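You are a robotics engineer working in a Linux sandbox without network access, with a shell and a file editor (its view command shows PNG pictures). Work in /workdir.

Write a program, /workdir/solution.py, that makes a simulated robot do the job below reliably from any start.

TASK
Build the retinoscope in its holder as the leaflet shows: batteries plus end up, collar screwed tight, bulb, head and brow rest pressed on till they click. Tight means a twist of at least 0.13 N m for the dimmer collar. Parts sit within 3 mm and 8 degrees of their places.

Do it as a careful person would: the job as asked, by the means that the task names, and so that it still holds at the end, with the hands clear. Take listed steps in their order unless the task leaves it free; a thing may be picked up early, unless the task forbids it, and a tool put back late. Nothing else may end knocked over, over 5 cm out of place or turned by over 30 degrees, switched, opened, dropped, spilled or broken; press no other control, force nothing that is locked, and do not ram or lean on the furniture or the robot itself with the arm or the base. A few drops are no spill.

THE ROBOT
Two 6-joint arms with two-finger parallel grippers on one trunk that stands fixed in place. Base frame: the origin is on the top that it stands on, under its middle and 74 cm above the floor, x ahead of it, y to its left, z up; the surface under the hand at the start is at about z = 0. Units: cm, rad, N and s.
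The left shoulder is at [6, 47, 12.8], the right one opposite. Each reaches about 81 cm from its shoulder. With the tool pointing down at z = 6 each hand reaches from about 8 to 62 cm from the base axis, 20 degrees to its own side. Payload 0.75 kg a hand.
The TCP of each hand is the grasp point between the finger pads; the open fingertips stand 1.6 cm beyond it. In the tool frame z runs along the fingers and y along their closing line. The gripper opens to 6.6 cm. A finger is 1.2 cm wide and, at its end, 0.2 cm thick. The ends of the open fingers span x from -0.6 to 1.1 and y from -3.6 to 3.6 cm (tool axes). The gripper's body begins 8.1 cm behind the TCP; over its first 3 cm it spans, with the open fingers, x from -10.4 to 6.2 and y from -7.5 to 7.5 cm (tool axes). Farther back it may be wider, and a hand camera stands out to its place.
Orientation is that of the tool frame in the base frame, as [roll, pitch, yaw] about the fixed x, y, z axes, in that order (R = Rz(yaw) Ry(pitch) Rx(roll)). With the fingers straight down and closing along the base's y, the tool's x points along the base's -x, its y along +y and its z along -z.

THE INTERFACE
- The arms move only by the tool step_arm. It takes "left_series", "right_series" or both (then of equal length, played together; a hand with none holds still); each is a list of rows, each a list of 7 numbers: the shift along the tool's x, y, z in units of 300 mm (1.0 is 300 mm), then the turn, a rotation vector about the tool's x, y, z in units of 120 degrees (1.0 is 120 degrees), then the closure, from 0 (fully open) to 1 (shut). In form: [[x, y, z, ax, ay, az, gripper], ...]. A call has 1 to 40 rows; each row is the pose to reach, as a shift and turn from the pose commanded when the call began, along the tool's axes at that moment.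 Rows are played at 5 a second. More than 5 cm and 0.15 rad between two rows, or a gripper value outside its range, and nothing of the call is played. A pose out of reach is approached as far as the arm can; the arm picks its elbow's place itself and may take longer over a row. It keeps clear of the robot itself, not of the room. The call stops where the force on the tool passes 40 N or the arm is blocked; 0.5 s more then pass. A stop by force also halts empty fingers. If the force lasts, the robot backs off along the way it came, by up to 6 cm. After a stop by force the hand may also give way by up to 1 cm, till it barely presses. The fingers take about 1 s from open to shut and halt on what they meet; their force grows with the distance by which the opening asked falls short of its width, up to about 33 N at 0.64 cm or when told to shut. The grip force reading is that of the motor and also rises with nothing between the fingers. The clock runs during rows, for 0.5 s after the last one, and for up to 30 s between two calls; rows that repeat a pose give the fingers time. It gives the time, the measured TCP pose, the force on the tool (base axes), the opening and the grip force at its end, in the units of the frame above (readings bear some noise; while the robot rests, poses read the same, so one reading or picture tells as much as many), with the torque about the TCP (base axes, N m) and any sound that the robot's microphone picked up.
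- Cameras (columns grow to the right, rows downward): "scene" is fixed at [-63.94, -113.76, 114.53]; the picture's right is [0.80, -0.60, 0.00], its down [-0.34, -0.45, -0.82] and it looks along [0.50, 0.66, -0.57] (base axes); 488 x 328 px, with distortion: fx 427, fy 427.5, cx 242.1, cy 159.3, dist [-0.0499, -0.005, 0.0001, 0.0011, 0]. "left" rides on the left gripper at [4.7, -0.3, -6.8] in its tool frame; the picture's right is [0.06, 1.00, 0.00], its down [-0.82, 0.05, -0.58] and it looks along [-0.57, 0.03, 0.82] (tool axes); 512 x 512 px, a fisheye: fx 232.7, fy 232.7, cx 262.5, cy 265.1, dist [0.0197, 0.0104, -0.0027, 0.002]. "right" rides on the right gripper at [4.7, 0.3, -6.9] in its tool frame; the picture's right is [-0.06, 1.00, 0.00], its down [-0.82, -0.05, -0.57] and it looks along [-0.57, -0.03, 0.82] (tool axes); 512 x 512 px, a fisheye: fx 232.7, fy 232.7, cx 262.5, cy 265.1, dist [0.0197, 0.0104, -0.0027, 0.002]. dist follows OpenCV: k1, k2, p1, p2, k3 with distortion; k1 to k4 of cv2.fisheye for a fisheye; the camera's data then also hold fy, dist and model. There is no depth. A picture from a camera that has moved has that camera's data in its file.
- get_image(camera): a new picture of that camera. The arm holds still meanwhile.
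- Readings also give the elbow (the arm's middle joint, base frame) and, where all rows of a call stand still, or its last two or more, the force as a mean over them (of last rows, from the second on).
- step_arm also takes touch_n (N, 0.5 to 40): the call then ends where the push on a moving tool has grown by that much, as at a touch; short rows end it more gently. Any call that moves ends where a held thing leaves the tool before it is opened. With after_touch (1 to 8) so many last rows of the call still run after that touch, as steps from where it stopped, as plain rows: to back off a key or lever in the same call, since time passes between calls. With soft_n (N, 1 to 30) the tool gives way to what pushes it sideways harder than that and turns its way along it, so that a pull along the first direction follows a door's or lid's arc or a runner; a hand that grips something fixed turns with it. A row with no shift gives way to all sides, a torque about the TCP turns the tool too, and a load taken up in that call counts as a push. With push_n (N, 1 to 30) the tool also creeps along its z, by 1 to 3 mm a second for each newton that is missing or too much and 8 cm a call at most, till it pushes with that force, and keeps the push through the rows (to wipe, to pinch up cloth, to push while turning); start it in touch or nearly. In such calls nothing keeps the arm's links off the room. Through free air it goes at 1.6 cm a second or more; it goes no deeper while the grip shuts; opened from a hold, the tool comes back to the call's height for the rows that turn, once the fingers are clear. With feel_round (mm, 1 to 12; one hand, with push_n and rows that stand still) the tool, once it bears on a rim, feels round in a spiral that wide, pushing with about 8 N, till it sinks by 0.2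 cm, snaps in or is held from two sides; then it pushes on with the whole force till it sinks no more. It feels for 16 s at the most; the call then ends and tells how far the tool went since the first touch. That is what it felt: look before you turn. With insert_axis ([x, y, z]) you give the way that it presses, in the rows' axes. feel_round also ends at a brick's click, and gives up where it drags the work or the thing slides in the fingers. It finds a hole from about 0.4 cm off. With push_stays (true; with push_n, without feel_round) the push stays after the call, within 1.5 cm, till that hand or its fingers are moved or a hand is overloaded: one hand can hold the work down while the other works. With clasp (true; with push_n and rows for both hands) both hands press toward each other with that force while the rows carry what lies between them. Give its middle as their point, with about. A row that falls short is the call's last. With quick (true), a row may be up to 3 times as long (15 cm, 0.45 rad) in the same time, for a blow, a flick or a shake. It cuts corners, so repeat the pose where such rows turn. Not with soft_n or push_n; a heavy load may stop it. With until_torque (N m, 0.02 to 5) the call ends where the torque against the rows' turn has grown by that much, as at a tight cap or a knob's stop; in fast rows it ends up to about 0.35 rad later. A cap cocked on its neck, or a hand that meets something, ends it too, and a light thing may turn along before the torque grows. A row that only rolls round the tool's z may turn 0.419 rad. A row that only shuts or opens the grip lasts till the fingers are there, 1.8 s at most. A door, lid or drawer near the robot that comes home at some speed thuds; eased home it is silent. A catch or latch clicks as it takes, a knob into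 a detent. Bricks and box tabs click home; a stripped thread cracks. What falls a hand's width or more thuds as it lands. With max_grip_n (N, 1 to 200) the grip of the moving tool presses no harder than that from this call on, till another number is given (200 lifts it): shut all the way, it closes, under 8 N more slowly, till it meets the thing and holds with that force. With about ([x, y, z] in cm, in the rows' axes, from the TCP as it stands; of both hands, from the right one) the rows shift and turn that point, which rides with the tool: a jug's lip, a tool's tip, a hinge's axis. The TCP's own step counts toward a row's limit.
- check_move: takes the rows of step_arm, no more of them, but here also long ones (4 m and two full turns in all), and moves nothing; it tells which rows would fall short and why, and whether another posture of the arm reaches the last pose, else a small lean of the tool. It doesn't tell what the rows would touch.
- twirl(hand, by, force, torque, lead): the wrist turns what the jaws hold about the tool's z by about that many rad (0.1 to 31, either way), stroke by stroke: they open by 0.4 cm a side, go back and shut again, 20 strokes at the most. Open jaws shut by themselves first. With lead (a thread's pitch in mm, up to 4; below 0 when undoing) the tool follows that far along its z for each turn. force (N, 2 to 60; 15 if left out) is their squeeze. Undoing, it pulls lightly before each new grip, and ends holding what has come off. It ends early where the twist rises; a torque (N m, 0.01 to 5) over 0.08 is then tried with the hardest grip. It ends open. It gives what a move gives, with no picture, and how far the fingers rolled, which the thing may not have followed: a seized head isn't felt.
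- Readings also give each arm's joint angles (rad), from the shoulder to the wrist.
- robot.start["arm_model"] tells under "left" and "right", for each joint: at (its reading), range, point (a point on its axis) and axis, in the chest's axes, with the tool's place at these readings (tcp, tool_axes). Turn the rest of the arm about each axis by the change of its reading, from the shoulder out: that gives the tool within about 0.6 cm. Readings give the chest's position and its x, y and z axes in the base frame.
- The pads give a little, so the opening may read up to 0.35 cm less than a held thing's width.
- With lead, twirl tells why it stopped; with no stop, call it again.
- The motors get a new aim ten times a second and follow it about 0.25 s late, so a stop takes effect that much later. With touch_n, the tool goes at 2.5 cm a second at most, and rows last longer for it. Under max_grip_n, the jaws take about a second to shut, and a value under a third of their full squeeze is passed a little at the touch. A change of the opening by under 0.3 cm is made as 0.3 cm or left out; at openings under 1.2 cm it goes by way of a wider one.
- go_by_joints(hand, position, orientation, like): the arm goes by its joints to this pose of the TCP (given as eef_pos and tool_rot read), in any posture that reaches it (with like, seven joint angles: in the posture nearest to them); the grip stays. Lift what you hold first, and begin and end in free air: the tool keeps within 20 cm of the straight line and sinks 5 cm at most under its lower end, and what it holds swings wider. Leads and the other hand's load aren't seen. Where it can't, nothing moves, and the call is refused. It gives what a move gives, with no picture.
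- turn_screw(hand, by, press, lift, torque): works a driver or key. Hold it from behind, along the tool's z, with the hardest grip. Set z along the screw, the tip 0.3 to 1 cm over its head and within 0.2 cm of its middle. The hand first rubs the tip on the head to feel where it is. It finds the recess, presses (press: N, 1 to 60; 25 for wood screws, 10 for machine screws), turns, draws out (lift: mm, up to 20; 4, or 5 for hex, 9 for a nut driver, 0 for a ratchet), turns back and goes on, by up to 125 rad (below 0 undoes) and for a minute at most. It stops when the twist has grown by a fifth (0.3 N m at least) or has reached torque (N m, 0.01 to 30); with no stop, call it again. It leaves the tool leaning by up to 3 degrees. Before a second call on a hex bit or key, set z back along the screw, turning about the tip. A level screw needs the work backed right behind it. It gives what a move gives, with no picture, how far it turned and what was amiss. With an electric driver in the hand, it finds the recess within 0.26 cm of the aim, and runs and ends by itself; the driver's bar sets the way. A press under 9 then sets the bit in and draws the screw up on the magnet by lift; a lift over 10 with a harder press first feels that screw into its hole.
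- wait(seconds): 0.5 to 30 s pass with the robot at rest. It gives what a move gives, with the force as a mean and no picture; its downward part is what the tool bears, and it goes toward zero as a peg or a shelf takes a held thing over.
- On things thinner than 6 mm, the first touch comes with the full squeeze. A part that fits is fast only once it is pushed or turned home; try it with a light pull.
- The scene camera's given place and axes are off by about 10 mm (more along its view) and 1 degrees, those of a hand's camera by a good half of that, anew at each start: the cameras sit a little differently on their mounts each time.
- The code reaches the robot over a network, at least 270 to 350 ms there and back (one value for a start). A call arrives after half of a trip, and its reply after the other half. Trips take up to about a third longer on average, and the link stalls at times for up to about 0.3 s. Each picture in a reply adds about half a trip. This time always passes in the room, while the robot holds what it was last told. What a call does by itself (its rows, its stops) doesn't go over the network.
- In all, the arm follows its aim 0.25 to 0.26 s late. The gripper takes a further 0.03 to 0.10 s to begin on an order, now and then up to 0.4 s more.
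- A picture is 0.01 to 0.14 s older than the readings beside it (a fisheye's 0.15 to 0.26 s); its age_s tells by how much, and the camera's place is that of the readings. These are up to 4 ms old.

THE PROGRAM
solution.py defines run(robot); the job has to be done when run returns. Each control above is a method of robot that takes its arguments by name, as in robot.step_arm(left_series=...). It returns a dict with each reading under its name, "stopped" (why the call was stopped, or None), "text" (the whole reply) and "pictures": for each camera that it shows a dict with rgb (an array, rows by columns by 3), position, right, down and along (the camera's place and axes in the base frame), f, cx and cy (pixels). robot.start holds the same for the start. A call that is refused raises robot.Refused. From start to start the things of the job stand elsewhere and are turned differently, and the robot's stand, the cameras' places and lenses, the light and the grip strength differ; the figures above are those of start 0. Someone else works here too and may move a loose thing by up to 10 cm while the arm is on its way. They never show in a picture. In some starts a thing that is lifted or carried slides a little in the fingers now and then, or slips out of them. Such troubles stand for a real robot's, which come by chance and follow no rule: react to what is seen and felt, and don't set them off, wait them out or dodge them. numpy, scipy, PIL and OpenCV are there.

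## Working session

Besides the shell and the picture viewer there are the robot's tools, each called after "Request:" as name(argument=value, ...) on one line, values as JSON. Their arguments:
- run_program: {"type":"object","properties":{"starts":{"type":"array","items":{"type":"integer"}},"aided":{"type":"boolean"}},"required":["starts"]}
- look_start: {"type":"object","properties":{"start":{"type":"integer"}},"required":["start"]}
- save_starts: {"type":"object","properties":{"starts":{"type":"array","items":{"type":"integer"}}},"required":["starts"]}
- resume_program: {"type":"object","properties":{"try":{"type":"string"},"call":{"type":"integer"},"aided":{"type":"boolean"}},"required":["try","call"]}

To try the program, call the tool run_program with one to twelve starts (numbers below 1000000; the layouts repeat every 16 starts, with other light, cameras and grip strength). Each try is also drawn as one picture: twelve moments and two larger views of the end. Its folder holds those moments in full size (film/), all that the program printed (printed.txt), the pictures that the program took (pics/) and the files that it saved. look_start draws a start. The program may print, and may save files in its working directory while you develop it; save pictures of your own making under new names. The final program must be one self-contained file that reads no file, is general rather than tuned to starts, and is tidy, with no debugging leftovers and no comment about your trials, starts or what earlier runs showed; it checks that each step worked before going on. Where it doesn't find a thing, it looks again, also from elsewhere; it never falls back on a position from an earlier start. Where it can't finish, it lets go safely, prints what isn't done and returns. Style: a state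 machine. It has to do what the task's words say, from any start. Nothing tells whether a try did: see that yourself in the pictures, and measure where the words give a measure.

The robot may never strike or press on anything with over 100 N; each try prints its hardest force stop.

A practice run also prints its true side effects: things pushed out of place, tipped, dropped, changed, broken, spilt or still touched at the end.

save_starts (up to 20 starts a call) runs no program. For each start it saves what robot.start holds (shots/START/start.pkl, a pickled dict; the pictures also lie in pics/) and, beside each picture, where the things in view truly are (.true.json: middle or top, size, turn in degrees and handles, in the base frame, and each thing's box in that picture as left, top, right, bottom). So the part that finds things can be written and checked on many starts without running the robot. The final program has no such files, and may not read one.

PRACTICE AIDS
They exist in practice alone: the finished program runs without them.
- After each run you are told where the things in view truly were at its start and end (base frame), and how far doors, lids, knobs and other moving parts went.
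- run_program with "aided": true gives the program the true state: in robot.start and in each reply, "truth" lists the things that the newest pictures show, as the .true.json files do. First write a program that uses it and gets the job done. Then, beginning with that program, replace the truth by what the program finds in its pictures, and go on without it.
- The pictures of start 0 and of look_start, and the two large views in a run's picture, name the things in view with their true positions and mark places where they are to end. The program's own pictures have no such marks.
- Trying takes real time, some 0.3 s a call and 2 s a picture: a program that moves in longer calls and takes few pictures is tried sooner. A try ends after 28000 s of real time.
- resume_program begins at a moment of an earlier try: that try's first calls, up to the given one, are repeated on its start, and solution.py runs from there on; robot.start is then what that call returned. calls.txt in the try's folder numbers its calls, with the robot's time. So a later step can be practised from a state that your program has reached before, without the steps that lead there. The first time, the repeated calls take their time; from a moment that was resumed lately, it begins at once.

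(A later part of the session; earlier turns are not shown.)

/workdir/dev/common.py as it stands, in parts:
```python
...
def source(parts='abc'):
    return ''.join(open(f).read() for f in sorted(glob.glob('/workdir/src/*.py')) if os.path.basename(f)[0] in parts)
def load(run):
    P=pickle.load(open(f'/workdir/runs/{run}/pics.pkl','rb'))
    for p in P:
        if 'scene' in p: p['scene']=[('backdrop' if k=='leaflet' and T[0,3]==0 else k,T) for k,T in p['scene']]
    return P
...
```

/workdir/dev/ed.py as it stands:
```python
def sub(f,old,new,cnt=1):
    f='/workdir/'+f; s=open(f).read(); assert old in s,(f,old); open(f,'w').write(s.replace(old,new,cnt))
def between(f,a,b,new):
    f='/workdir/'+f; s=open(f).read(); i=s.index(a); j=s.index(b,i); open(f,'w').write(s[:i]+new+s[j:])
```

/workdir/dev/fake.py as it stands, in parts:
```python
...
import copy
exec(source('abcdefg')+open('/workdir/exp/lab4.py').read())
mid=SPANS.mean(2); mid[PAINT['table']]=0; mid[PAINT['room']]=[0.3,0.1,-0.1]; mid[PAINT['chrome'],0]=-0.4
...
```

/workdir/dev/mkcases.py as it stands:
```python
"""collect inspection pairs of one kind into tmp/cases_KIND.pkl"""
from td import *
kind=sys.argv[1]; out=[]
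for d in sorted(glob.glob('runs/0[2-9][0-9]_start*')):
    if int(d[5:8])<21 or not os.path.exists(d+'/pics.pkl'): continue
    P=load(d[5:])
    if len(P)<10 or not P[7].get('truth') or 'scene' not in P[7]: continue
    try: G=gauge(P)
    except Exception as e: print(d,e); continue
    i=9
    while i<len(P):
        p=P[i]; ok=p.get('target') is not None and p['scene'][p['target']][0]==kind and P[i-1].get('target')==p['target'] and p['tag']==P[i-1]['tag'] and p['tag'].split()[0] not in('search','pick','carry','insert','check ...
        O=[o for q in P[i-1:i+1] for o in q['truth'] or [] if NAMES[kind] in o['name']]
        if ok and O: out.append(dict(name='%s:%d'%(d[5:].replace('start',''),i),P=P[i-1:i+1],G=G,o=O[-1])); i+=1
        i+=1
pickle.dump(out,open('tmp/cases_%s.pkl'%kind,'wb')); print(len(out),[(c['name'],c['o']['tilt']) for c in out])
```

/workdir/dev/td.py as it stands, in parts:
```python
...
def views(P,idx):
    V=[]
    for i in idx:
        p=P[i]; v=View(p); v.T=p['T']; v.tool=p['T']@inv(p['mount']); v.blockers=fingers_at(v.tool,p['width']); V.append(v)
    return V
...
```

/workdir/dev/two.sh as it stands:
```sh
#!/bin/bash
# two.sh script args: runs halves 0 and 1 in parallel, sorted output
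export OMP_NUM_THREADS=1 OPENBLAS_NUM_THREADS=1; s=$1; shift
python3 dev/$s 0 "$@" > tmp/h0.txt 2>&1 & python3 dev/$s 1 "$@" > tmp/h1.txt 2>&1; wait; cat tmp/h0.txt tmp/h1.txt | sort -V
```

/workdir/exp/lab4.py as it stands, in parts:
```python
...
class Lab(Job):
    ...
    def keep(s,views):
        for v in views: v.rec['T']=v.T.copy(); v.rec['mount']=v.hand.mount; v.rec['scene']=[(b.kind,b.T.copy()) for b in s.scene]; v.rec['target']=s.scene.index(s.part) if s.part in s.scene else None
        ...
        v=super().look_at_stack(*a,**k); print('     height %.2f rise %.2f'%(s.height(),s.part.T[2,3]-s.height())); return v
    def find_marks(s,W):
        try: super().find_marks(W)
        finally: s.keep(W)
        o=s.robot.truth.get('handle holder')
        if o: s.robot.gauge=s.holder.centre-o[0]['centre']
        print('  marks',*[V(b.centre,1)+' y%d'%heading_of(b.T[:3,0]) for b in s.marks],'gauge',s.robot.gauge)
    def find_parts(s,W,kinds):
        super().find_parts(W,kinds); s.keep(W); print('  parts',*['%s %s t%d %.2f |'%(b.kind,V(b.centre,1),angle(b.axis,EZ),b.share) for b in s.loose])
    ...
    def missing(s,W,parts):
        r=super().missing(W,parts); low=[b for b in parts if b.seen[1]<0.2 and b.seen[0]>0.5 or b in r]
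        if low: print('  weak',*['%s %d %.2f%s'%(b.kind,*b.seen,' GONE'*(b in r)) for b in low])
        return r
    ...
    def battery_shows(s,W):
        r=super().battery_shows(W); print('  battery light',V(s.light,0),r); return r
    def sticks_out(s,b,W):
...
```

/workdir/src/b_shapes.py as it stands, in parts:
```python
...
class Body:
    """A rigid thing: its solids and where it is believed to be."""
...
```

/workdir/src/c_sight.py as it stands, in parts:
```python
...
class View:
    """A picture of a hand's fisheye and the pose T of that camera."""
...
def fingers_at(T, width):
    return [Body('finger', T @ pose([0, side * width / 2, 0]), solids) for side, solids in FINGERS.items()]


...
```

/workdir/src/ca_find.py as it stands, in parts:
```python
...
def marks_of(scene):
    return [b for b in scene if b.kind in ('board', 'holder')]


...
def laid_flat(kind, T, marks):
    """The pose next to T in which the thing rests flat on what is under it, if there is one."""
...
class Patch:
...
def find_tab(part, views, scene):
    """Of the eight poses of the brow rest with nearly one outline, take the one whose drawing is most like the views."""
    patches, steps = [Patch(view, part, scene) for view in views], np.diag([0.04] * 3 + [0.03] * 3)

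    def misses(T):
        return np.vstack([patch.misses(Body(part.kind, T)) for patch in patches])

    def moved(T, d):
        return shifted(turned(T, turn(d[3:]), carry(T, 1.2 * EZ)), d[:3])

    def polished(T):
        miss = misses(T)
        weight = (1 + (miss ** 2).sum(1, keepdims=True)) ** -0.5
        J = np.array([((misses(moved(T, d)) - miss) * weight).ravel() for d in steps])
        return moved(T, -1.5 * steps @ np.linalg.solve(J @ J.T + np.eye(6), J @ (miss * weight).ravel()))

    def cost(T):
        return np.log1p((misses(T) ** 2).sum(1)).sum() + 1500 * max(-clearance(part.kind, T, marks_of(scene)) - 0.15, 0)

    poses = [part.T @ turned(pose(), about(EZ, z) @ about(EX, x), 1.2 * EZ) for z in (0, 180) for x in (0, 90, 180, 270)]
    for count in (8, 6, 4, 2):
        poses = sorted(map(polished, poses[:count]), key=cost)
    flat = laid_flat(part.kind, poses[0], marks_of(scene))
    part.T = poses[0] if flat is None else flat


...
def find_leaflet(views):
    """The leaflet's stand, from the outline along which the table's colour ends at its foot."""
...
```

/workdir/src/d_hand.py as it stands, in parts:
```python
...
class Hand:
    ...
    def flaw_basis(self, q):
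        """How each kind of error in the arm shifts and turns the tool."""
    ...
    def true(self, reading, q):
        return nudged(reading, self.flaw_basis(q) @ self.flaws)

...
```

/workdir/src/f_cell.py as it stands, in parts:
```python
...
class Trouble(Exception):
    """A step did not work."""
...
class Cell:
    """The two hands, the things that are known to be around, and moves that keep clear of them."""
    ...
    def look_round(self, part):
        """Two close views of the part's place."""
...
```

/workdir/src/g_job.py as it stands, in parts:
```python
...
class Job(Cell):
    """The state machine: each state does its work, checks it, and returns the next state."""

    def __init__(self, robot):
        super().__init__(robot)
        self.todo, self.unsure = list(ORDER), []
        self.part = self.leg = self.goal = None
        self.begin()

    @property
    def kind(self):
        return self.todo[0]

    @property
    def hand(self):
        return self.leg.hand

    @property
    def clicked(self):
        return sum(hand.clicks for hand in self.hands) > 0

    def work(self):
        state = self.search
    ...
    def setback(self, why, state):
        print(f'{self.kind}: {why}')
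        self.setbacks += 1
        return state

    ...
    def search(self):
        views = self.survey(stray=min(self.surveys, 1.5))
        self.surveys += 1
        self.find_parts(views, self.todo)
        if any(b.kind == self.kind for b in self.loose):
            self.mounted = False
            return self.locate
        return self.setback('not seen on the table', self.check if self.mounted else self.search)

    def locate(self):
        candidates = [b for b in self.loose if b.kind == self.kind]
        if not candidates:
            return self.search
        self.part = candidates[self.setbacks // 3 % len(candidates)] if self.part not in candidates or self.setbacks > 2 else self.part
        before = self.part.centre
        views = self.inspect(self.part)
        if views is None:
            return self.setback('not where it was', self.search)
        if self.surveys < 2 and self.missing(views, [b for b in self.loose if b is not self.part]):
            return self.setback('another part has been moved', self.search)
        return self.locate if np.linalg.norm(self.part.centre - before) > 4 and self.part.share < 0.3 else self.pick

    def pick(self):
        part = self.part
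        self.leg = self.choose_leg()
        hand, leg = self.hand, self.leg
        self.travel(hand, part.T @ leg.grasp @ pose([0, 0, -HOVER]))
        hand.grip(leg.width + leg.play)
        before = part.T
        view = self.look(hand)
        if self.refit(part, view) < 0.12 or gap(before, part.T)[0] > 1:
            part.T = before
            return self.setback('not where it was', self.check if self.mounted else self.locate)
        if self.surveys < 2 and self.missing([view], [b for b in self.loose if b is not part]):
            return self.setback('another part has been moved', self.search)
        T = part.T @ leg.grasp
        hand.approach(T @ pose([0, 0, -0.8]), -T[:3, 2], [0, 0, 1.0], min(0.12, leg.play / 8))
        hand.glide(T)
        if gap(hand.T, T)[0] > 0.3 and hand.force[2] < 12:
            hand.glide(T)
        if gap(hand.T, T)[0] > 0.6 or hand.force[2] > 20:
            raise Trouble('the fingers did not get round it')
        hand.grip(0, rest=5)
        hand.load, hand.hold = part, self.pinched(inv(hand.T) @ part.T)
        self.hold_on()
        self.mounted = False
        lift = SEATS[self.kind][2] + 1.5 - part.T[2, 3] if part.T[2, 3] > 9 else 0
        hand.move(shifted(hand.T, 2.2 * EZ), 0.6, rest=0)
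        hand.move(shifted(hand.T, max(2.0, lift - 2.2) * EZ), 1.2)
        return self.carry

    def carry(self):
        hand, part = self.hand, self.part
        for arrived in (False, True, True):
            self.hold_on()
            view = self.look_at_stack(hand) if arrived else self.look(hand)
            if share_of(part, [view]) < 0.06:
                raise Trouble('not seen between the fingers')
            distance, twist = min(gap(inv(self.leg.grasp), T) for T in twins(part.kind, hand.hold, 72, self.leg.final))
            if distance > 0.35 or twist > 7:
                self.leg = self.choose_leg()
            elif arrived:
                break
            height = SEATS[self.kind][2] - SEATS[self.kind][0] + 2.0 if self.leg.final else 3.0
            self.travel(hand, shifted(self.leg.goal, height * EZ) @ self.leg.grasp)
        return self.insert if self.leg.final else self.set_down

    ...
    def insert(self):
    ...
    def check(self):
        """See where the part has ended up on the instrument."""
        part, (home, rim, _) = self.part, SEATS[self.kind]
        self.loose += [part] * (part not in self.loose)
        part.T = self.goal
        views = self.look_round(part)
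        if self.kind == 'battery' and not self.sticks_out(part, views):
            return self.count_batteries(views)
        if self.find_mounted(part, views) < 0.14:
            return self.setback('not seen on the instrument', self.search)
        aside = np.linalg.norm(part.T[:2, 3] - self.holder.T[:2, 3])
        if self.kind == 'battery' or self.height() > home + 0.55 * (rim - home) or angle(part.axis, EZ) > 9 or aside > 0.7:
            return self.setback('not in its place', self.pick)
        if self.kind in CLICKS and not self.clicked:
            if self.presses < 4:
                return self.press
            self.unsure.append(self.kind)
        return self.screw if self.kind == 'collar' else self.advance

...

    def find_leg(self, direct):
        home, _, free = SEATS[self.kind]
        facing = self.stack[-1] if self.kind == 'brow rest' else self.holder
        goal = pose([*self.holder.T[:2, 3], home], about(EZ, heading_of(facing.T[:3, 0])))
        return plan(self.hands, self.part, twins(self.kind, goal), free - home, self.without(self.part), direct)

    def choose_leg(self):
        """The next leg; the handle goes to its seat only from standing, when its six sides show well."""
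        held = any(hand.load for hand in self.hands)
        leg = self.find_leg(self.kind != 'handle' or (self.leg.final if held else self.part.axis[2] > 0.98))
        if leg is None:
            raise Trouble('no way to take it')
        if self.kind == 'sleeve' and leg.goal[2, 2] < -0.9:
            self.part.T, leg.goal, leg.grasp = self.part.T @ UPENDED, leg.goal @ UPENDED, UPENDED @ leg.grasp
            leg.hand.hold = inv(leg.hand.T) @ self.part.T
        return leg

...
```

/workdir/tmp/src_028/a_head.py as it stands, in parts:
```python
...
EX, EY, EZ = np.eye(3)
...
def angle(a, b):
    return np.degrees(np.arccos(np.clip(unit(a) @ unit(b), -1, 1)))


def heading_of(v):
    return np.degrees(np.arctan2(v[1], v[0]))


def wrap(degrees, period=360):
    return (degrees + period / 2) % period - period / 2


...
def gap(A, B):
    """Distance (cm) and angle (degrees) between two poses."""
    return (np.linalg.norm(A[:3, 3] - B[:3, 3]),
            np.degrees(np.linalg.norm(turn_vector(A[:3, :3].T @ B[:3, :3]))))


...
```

```bash
cd /workdir; export OMP_NUM_THREADS=1 OPENBLAS_NUM_THREADS=1; python3 - <<'E'
import sys; sys.path.insert(0,'dev')
from ed import *
sub('src/g_job.py',"""        self.surveys += 1
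        self.find_parts(views, self.todo)
""","""        self.surveys += 1
        if self.carrying:
            self.leg = self.choose_leg()
            return self.carry
        self.find_parts(views, self.todo)
""")
sub('src/g_job.py',"""    @property
    def clicked(self):""","""    @property
    def carrying(self):
        return any(hand.load for hand in self.hands)

    @property
    def clicked(self):""")
sub('src/g_job.py',"""        if self.surveys < 2 and self.missing(views, [b for b in self.loose if b is not self.part]):
            return self.setback('another part has been moved', self.search)
        return self.locate if np.linalg.norm(self.part.centre - before) > 4 and self.part.share < 0.3 else self.pick
""","""        if self.disturbed(views, self.loose):
            return self.setback('something else has been moved', self.search)
        if np.linalg.norm(self.part.centre - before) > 4:
            return self.setback('seen at another place', self.locate)
        return self.pick
""")
sub('src/g_job.py',"""        if self.surveys < 2 and self.missing([view], [b for b in self.loose if b is not part]):
            return self.setback('another part has been moved', self.search)
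""","""        if self.disturbed([view], self.loose):
            return self.setback('something else has been moved', self.search)
""")
sub('src/g_job.py',"""                raise Trouble('not seen between the fingers')
""","""                raise Trouble('not seen between the fingers')
            if self.disturbed([view]):
                return self.setback('the holder has been moved', self.search)
""")
sub('src/g_job.py',"""        views = self.look_round(part)
        if self.kind == 'battery' and""","""        views = self.look_round(part)
        if self.disturbed(views):
            return self.setback('the holder has been moved', self.search)
        if self.kind == 'battery' and""")
sub('src/g_job.py',"""        held = any(hand.load for hand in self.hands)
        leg = self.find_leg(self.kind != 'handle' or (self.leg.final if held else""","""        leg = self.find_leg(self.kind != 'handle' or (self.leg.final if self.carrying else""")
sub('src/g_job.py',"""    def find_leg(self, direct):""","""    def disturbed(self, views, parts=()):
        \"\"\"Whether the holder or one of these parts has left its place; surveys that keep finding them there are believed.\"\"\"
        parts = [b for b in parts if b is not self.part and self.surveys < 2]
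        return self.missing(views, parts + [self.holder] * (self.surveys < 4))

    def find_leg(self, direct):""")
sub('exp/lab4.py',"""    def find_marks(s,W):
        try: super().find_marks(W)
        finally: s.keep(W)
""","""    def find_marks(s,W,afresh):
        r=super().find_marks(W,afresh); s.keep(W); print('  marks afresh',afresh,r,V(s.shares))
        if not r: return r
""")
sub('exp/lab4.py',"'gauge',s.robot.gauge)","'gauge',s.robot.gauge); return r")
E
cat > dev/tk2.py <<'E'
"""tk2.py RUN i0 i1: replay a re-survey, also with one hand's views"""
from common import *
exec(source('abcdef'))
np.set_printoptions(linewidth=200,suppress=True,precision=2)
class R: pass
P=load(sys.argv[1]); i0,i1=int(sys.argv[2]),int(sys.argv[3]); n=int(sys.argv[1].split('start')[1])
for only in ('left','right',None):
    r=R(); r.start=pickle.load(open('shots/%d/start.pkl'%(n%16),'rb')); c=Cell(r); t=time.time()
    def mk(idx,known):
        V=[]
        for i in idx:
            p=P[i]; h=c.hands[p['hand']=='right']; h.mount=[q for q in P if q['hand']==p['hand']][-1]['mount']; v=View(p)
            v.hand,v.tool,v.basis,v.width=h,h.true(p['tool'],p['q']),h.flaw_basis(p['q']),p['width']; v.blockers=fingers_at(v.tool,p['width']); V.append(v)
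        return V
    V=mk(range(8),0); c.find_marks(V,True); L0=find_leaflet(V); T={o['name']:o for p in P[:8] for o in p['truth']}; g=c.board.centre-T['retinoscope board']['centre']
    V=mk([i for i in range(i0,i1+1) if only in(None,P[i]['hand'])],1); a=c.find_marks(V,False); s=list(c.shares)
    if not a: c.find_marks(V,True)
    L=find_leaflet(V); T={o['name']:o for p in P[i0:i1+1] for o in p['truth']}
    print(only,len(V),'%.0fs'%(time.time()-t),a,np.round(s,2),np.round(c.shares,2),*['%s dy%.1f'%(np.round(b.centre-T[n]['centre']-g,2),wrap(heading_of(b.T[:3,0])-T[n]['yaw'])) for b,n in zip(c.marks,('retinoscope board','handle holder'))],'leaflet',(L.T-L0.T)[:2,3],'%.0f'%gap(L.T,L0.T)[1],flush=True)
E
(python3 dev/tk2.py 028_start8 15 22 > tmp/h0.txt 2>&1 & python3 dev/tk2.py 028_start8 26 33 > tmp/h1.txt 2>&1; wait); cat tmp/h0.txt tmp/h1.txt; grep -c "^== search" runs/02[78]*/printed.txt
```

```text
left 3 7s False [0.48 0.08] [0.48 0.38] [0.17 0.06 0.  ] dy0.6 [ 0.02  0.11 -0.02] dy0.5 leaflet [0. 1.] 3
right 5 9s False [0.54 0.1 ] [0.54 0.53] [-0.04  0.11  0.  ] dy0.9 [-0.39  0.35 -0.02] dy1.0 leaflet [-0.5  1. ] 3
None 8 10s False [0.53 0.09] [0.53 0.46] [ 0.11  0.05 -0.  ] dy0.6 [-0.09  0.18 -0.02] dy0.8 leaflet [0. 1.] 1
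left 3 7s False [0.49 0.14] [0.49 0.47] [0.07 0.05 0.  ] dy0.4 [-0.28  0.21 -0.02] dy0.9 leaflet [-0.5  1. ] 3
right 5 9s False [0.52 0.12] [0.52 0.53] [-0.1   0.12 -0.  ] dy0.5 [-0.5   0.4  -0.02] dy0.9 leaflet [ 0. -1.] 1
None 8 10s False [0.51 0.13] [0.51 0.49] [-0.04  0.07 -0.  ] dy0.4 [-0.4   0.3  -0.02] dy0.9 leaflet [-0.5  1. ] 3
runs/027_start0/printed.txt:10
runs/027_start14/printed.txt:2
runs/027_start2/printed.txt:1
runs/027_start3/printed.txt:1
runs/027_start5/printed.txt:1
runs/027_start6/printed.txt:14
runs/028_start1/printed.txt:14
runs/028_start10/printed.txt:2
runs/028_start11/printed.txt:1
runs/028_start12/printed.txt:15
runs/028_start13/printed.txt:1
runs/028_start15/printed.txt:2
runs/028_start4/printed.txt:2
runs/028_start7/printed.txt:2
runs/028_start8/printed.txt:14
runs/028_start9/printed.txt:2
```

```bash
cd /workdir; export OMP_NUM_THREADS=1 OPENBLAS_NUM_THREADS=1; python3 - <<'E'
import sys; sys.path.insert(0,'dev')
from ed import *
sub('src/ca_find.py',"""    flat = laid_flat(part.kind, poses[0], marks_of(scene))""","""    part.ranked = [(cost(T), T) for T in poses]
    flat = laid_flat(part.kind, poses[0], marks_of(scene))""")
E
python3 dev/mkcases.py "brow rest" | cut -c1-1500
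cat > dev/tbr.py <<'E'
"""tbr.py half: brow rest inspection test"""
from td import *
C=pickle.load(open('tmp/cases_brow rest.pkl','rb'))[int(sys.argv[1])::2]
for c in C:
    P=c['P']; B=[Body(*b) for b in P[1]['scene']]; b=B.pop(P[1]['target']); V=views(P,[0,1]); o=c['o']; find_tab(b,V,B); r=b
    e=carry(c['G'],r.centre)-o['centre']; (c0,T0),(c1,T1)=r.ranked[:2]
    print('%-10s'%c['name'],'d%.2f'%np.linalg.norm(e),'t%d/%d'%(angle(r.axis,EZ),o['tilt']),'dy%4d'%wrap(heading_of((c['G']@r.T)[:3,0])-o['yaw']),'cost %.0f +%.0f (%.1f%%)'%(c0,c1-c0,100*(c1/c0-1)),'x%.0f z%.0f'%(T0[:3,0]@T1[:3,0],T0[:3,2]@T1[:3,2]),'dist',*['%.0f'%np.linalg.norm(v.centre-r.centre) for v in V],flush=True)
E
bash dev/two.sh tbr.py
```

```text
49 [('021_16:23', 90), ('021_17:23', 90), ('022_2:23', 90), ('022_3:23', 0), ('022_4:23', 90), ('022_5:23', 0), ('022_6:23', 0), ('022_7:23', 90), ('022_8:23', 90), ('023_10:23', 90), ('023_11:23', 109), ('023_12:23', 90), ('023_13:23', 90), ('023_14:23', 0), ('023_15:23', 90), ('023_9:23', 180), ('027_0:181', 90), ('027_0:186', 90), ('027_14:81', 0), ('027_2:74', 90), ('027_2:79', 90), ('027_3:75', 0), ('027_5:72', 0), ('028_10:83', 90), ('028_10:88', 0), ('028_11:74', 109), ('028_11:79', 90), ('028_11:89', 90), ('028_12:85', 90), ('028_12:95', 90), ('028_12:105', 90), ('028_12:115', 90), ('028_12:131', 90), ('028_12:140', 90), ('028_12:150', 90), ('028_12:159', 90), ('028_12:169', 90), ('028_12:179', 90), ('028_12:189', 90), ('028_12:198', 90), ('028_12:208', 90), ('028_13:75', 90), ('028_15:81', 90), ('028_4:80', 90), ('028_4:85', 90), ('028_7:95', 90), ('028_7:100', 90), ('028_9:102', 180), ('028_9:108', 90)]
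021_16:23  d0.06 t89/90 dy   0 cost 4180 +238 (5.7%) x-1 z1 dist 18 18
021_17:23  d0.22 t90/90 dy   0 cost 3709 +10 (0.3%) x-1 z1 dist 18 18
022_2:23   d0.13 t90/90 dy   0 cost 3789 +299 (7.9%) x-1 z1 dist 18 18
022_3:23   d0.15 t0/0 dy   0 cost 1837 +120 (6.6%) x-1 z1 dist 18 18
022_4:23   d0.06 t89/90 dy   0 cost 1594 +90 (5.7%) x-1 z1 dist 18 18
022_5:23   d0.06 t0/0 dy   0 cost 3939 +144 (3.6%) x-1 z1 dist 18 18
022_6:23   d24.22 t172/0 dy 108 cost 1070 +13 (1.2%) x1 z0 dist 26 27
022_7:23   d0.08 t90/90 dy   0 cost 3633 +179 (4.9%) x-1 z1 dist 18 18
022_8:23   d0.10 t90/90 dy 178 cost 2417 +18 (0.7%) x-1 z1 dist 18 17
023_9:23   d0.06 t179/180 dy   0 cost 4345 +203 (4.7%) x-1 z1 dist 17 18
023_10:23  d0.11 t89/90 dy   0 cost 1775 +167 (9.4%) x-1 z1 dist 18 18
023_11:23  d0.23 t103/109 dy   1 cost 2339 +257 (11.0%) x-1 z1 dist 18 17
023_12:23  d0.13 t89/90 dy   0 cost 2544 +122 (4.8%) x-1 z1 dist 18 18
023_13:23  d0.05 t89/90 dy   1 cost 3718 +15 (0.4%) x-1 z1 dist 18 18
023_14:23  d0.14 t0/0 dy   0 cost 1655 +74 (4.4%) x-1 z1 dist 18 18
023_15:23  d0.14 t89/90 dy   0 cost 1848 +171 (9.2%) x-1 z1 dist 18 18
027_0:181  d0.10 t89/90 dy   0 cost 3977 +135 (3.4%) x-1 z1 dist 18 18
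027_0:186  d0.11 t89/90 dy 178 cost 1378 +24 (1.7%) x-1 z1 dist 22 22
027_2:74   d0.01 t90/90 dy   1 cost 3599 +259 (7.2%) x-1 z1 dist 18 18
027_2:79   d0.13 t89/90 dy   0 cost 1869 +51 (2.7%) x-1 z1 dist 18 18
027_3:75   d0.11 t0/0 dy   0 cost 1826 +33 (1.8%) x-1 z1 dist 18 18
027_5:72   d0.07 t0/0 dy   1 cost 3364 +199 (5.9%) x-1 z1 dist 18 17
027_14:81  d0.10 t0/0 dy   0 cost 1818 +39 (2.2%) x-1 z1 dist 18 18
028_4:80   d0.06 t89/90 dy   0 cost 1751 +114 (6.5%) x-1 z1 dist 18 18
028_4:85   d0.06 t89/90 dy   0 cost 2448 +171 (7.0%) x-1 z1 dist 18 18
028_7:95   d0.09 t90/90 dy   0 cost 3314 +102 (3.1%) x-1 z1 dist 18 18
028_7:100  d0.08 t90/90 dy-179 cost 2202 +8 (0.4%) x-1 z1 dist 18 18
028_9:102  d0.02 t179/180 dy   0 cost 4039 +149 (3.7%) x-1 z1 dist 17 17
028_9:108  d0.08 t89/90 dy   0 cost 2111 +57 (2.7%) x-1 z1 dist 18 17
028_10:83  d0.06 t89/90 dy   0 cost 2058 +182 (8.9%) x-1 z1 dist 18 17
028_10:88  d0.30 t15/0 dy   0 cost 1805 +152 (8.4%) x-1 z1 dist 17 18
028_11:74  d0.06 t107/109 dy   0 cost 2187 +188 (8.6%) x-1 z1 dist 18 18
028_11:79  d0.11 t89/90 dy-179 cost 2266 +199 (8.8%) x-1 z1 dist 22 18
028_11:89  d0.31 t77/90 dy-179 cost 2209 +34 (1.5%) x-1 z1 dist 18 21
028_12:85  d0.09 t90/90 dy   0 cost 2483 +120 (4.8%) x-1 z1 dist 18 17
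028_12:95  d0.13 t89/90 dy   0 cost 2379 +155 (6.5%) x-1 z1 dist 18 18
028_12:105 d0.15 t89/90 dy   0 cost 2597 +132 (5.1%) x-1 z1 dist 18 18
028_12:115 d0.13 t89/90 dy   0 cost 2771 +116 (4.2%) x-1 z1 dist 17 17
028_12:131 d0.14 t89/90 dy   0 cost 2527 +128 (5.1%) x-1 z1 dist 17 17
028_12:140 d0.16 t89/90 dy   0 cost 2566 +145 (5.7%) x-1 z1 dist 18 18
028_12:150 d0.16 t89/90 dy   0 cost 2630 +158 (6.0%) x-1 z1 dist 18 17
028_12:159 d0.14 t89/90 dy   0 cost 2415 +148 (6.1%) x-1 z1 dist 18 17
028_12:169 d0.14 t89/90 dy   0 cost 2596 +132 (5.1%) x-1 z1 dist 17 17
028_12:179 d0.14 t89/90 dy   0 cost 2698 +134 (5.0%) x-1 z1 dist 17 17
028_12:189 d0.11 t89/90 dy   0 cost 2396 +150 (6.3%) x-1 z1 dist 18 17
028_12:198 d0.14 t89/90 dy   0 cost 2682 +157 (5.9%) x-1 z1 dist 18 18
028_12:208 d0.13 t89/90 dy   0 cost 2711 +161 (5.9%) x-1 z1 dist 18 18
028_13:75  d0.07 t89/90 dy   0 cost 3190 +69 (2.2%) x-1 z1 dist 18 18
028_15:81  d0.17 t90/90 dy   0 cost 1902 +122 (6.4%) x-1 z1 dist 18 18
```

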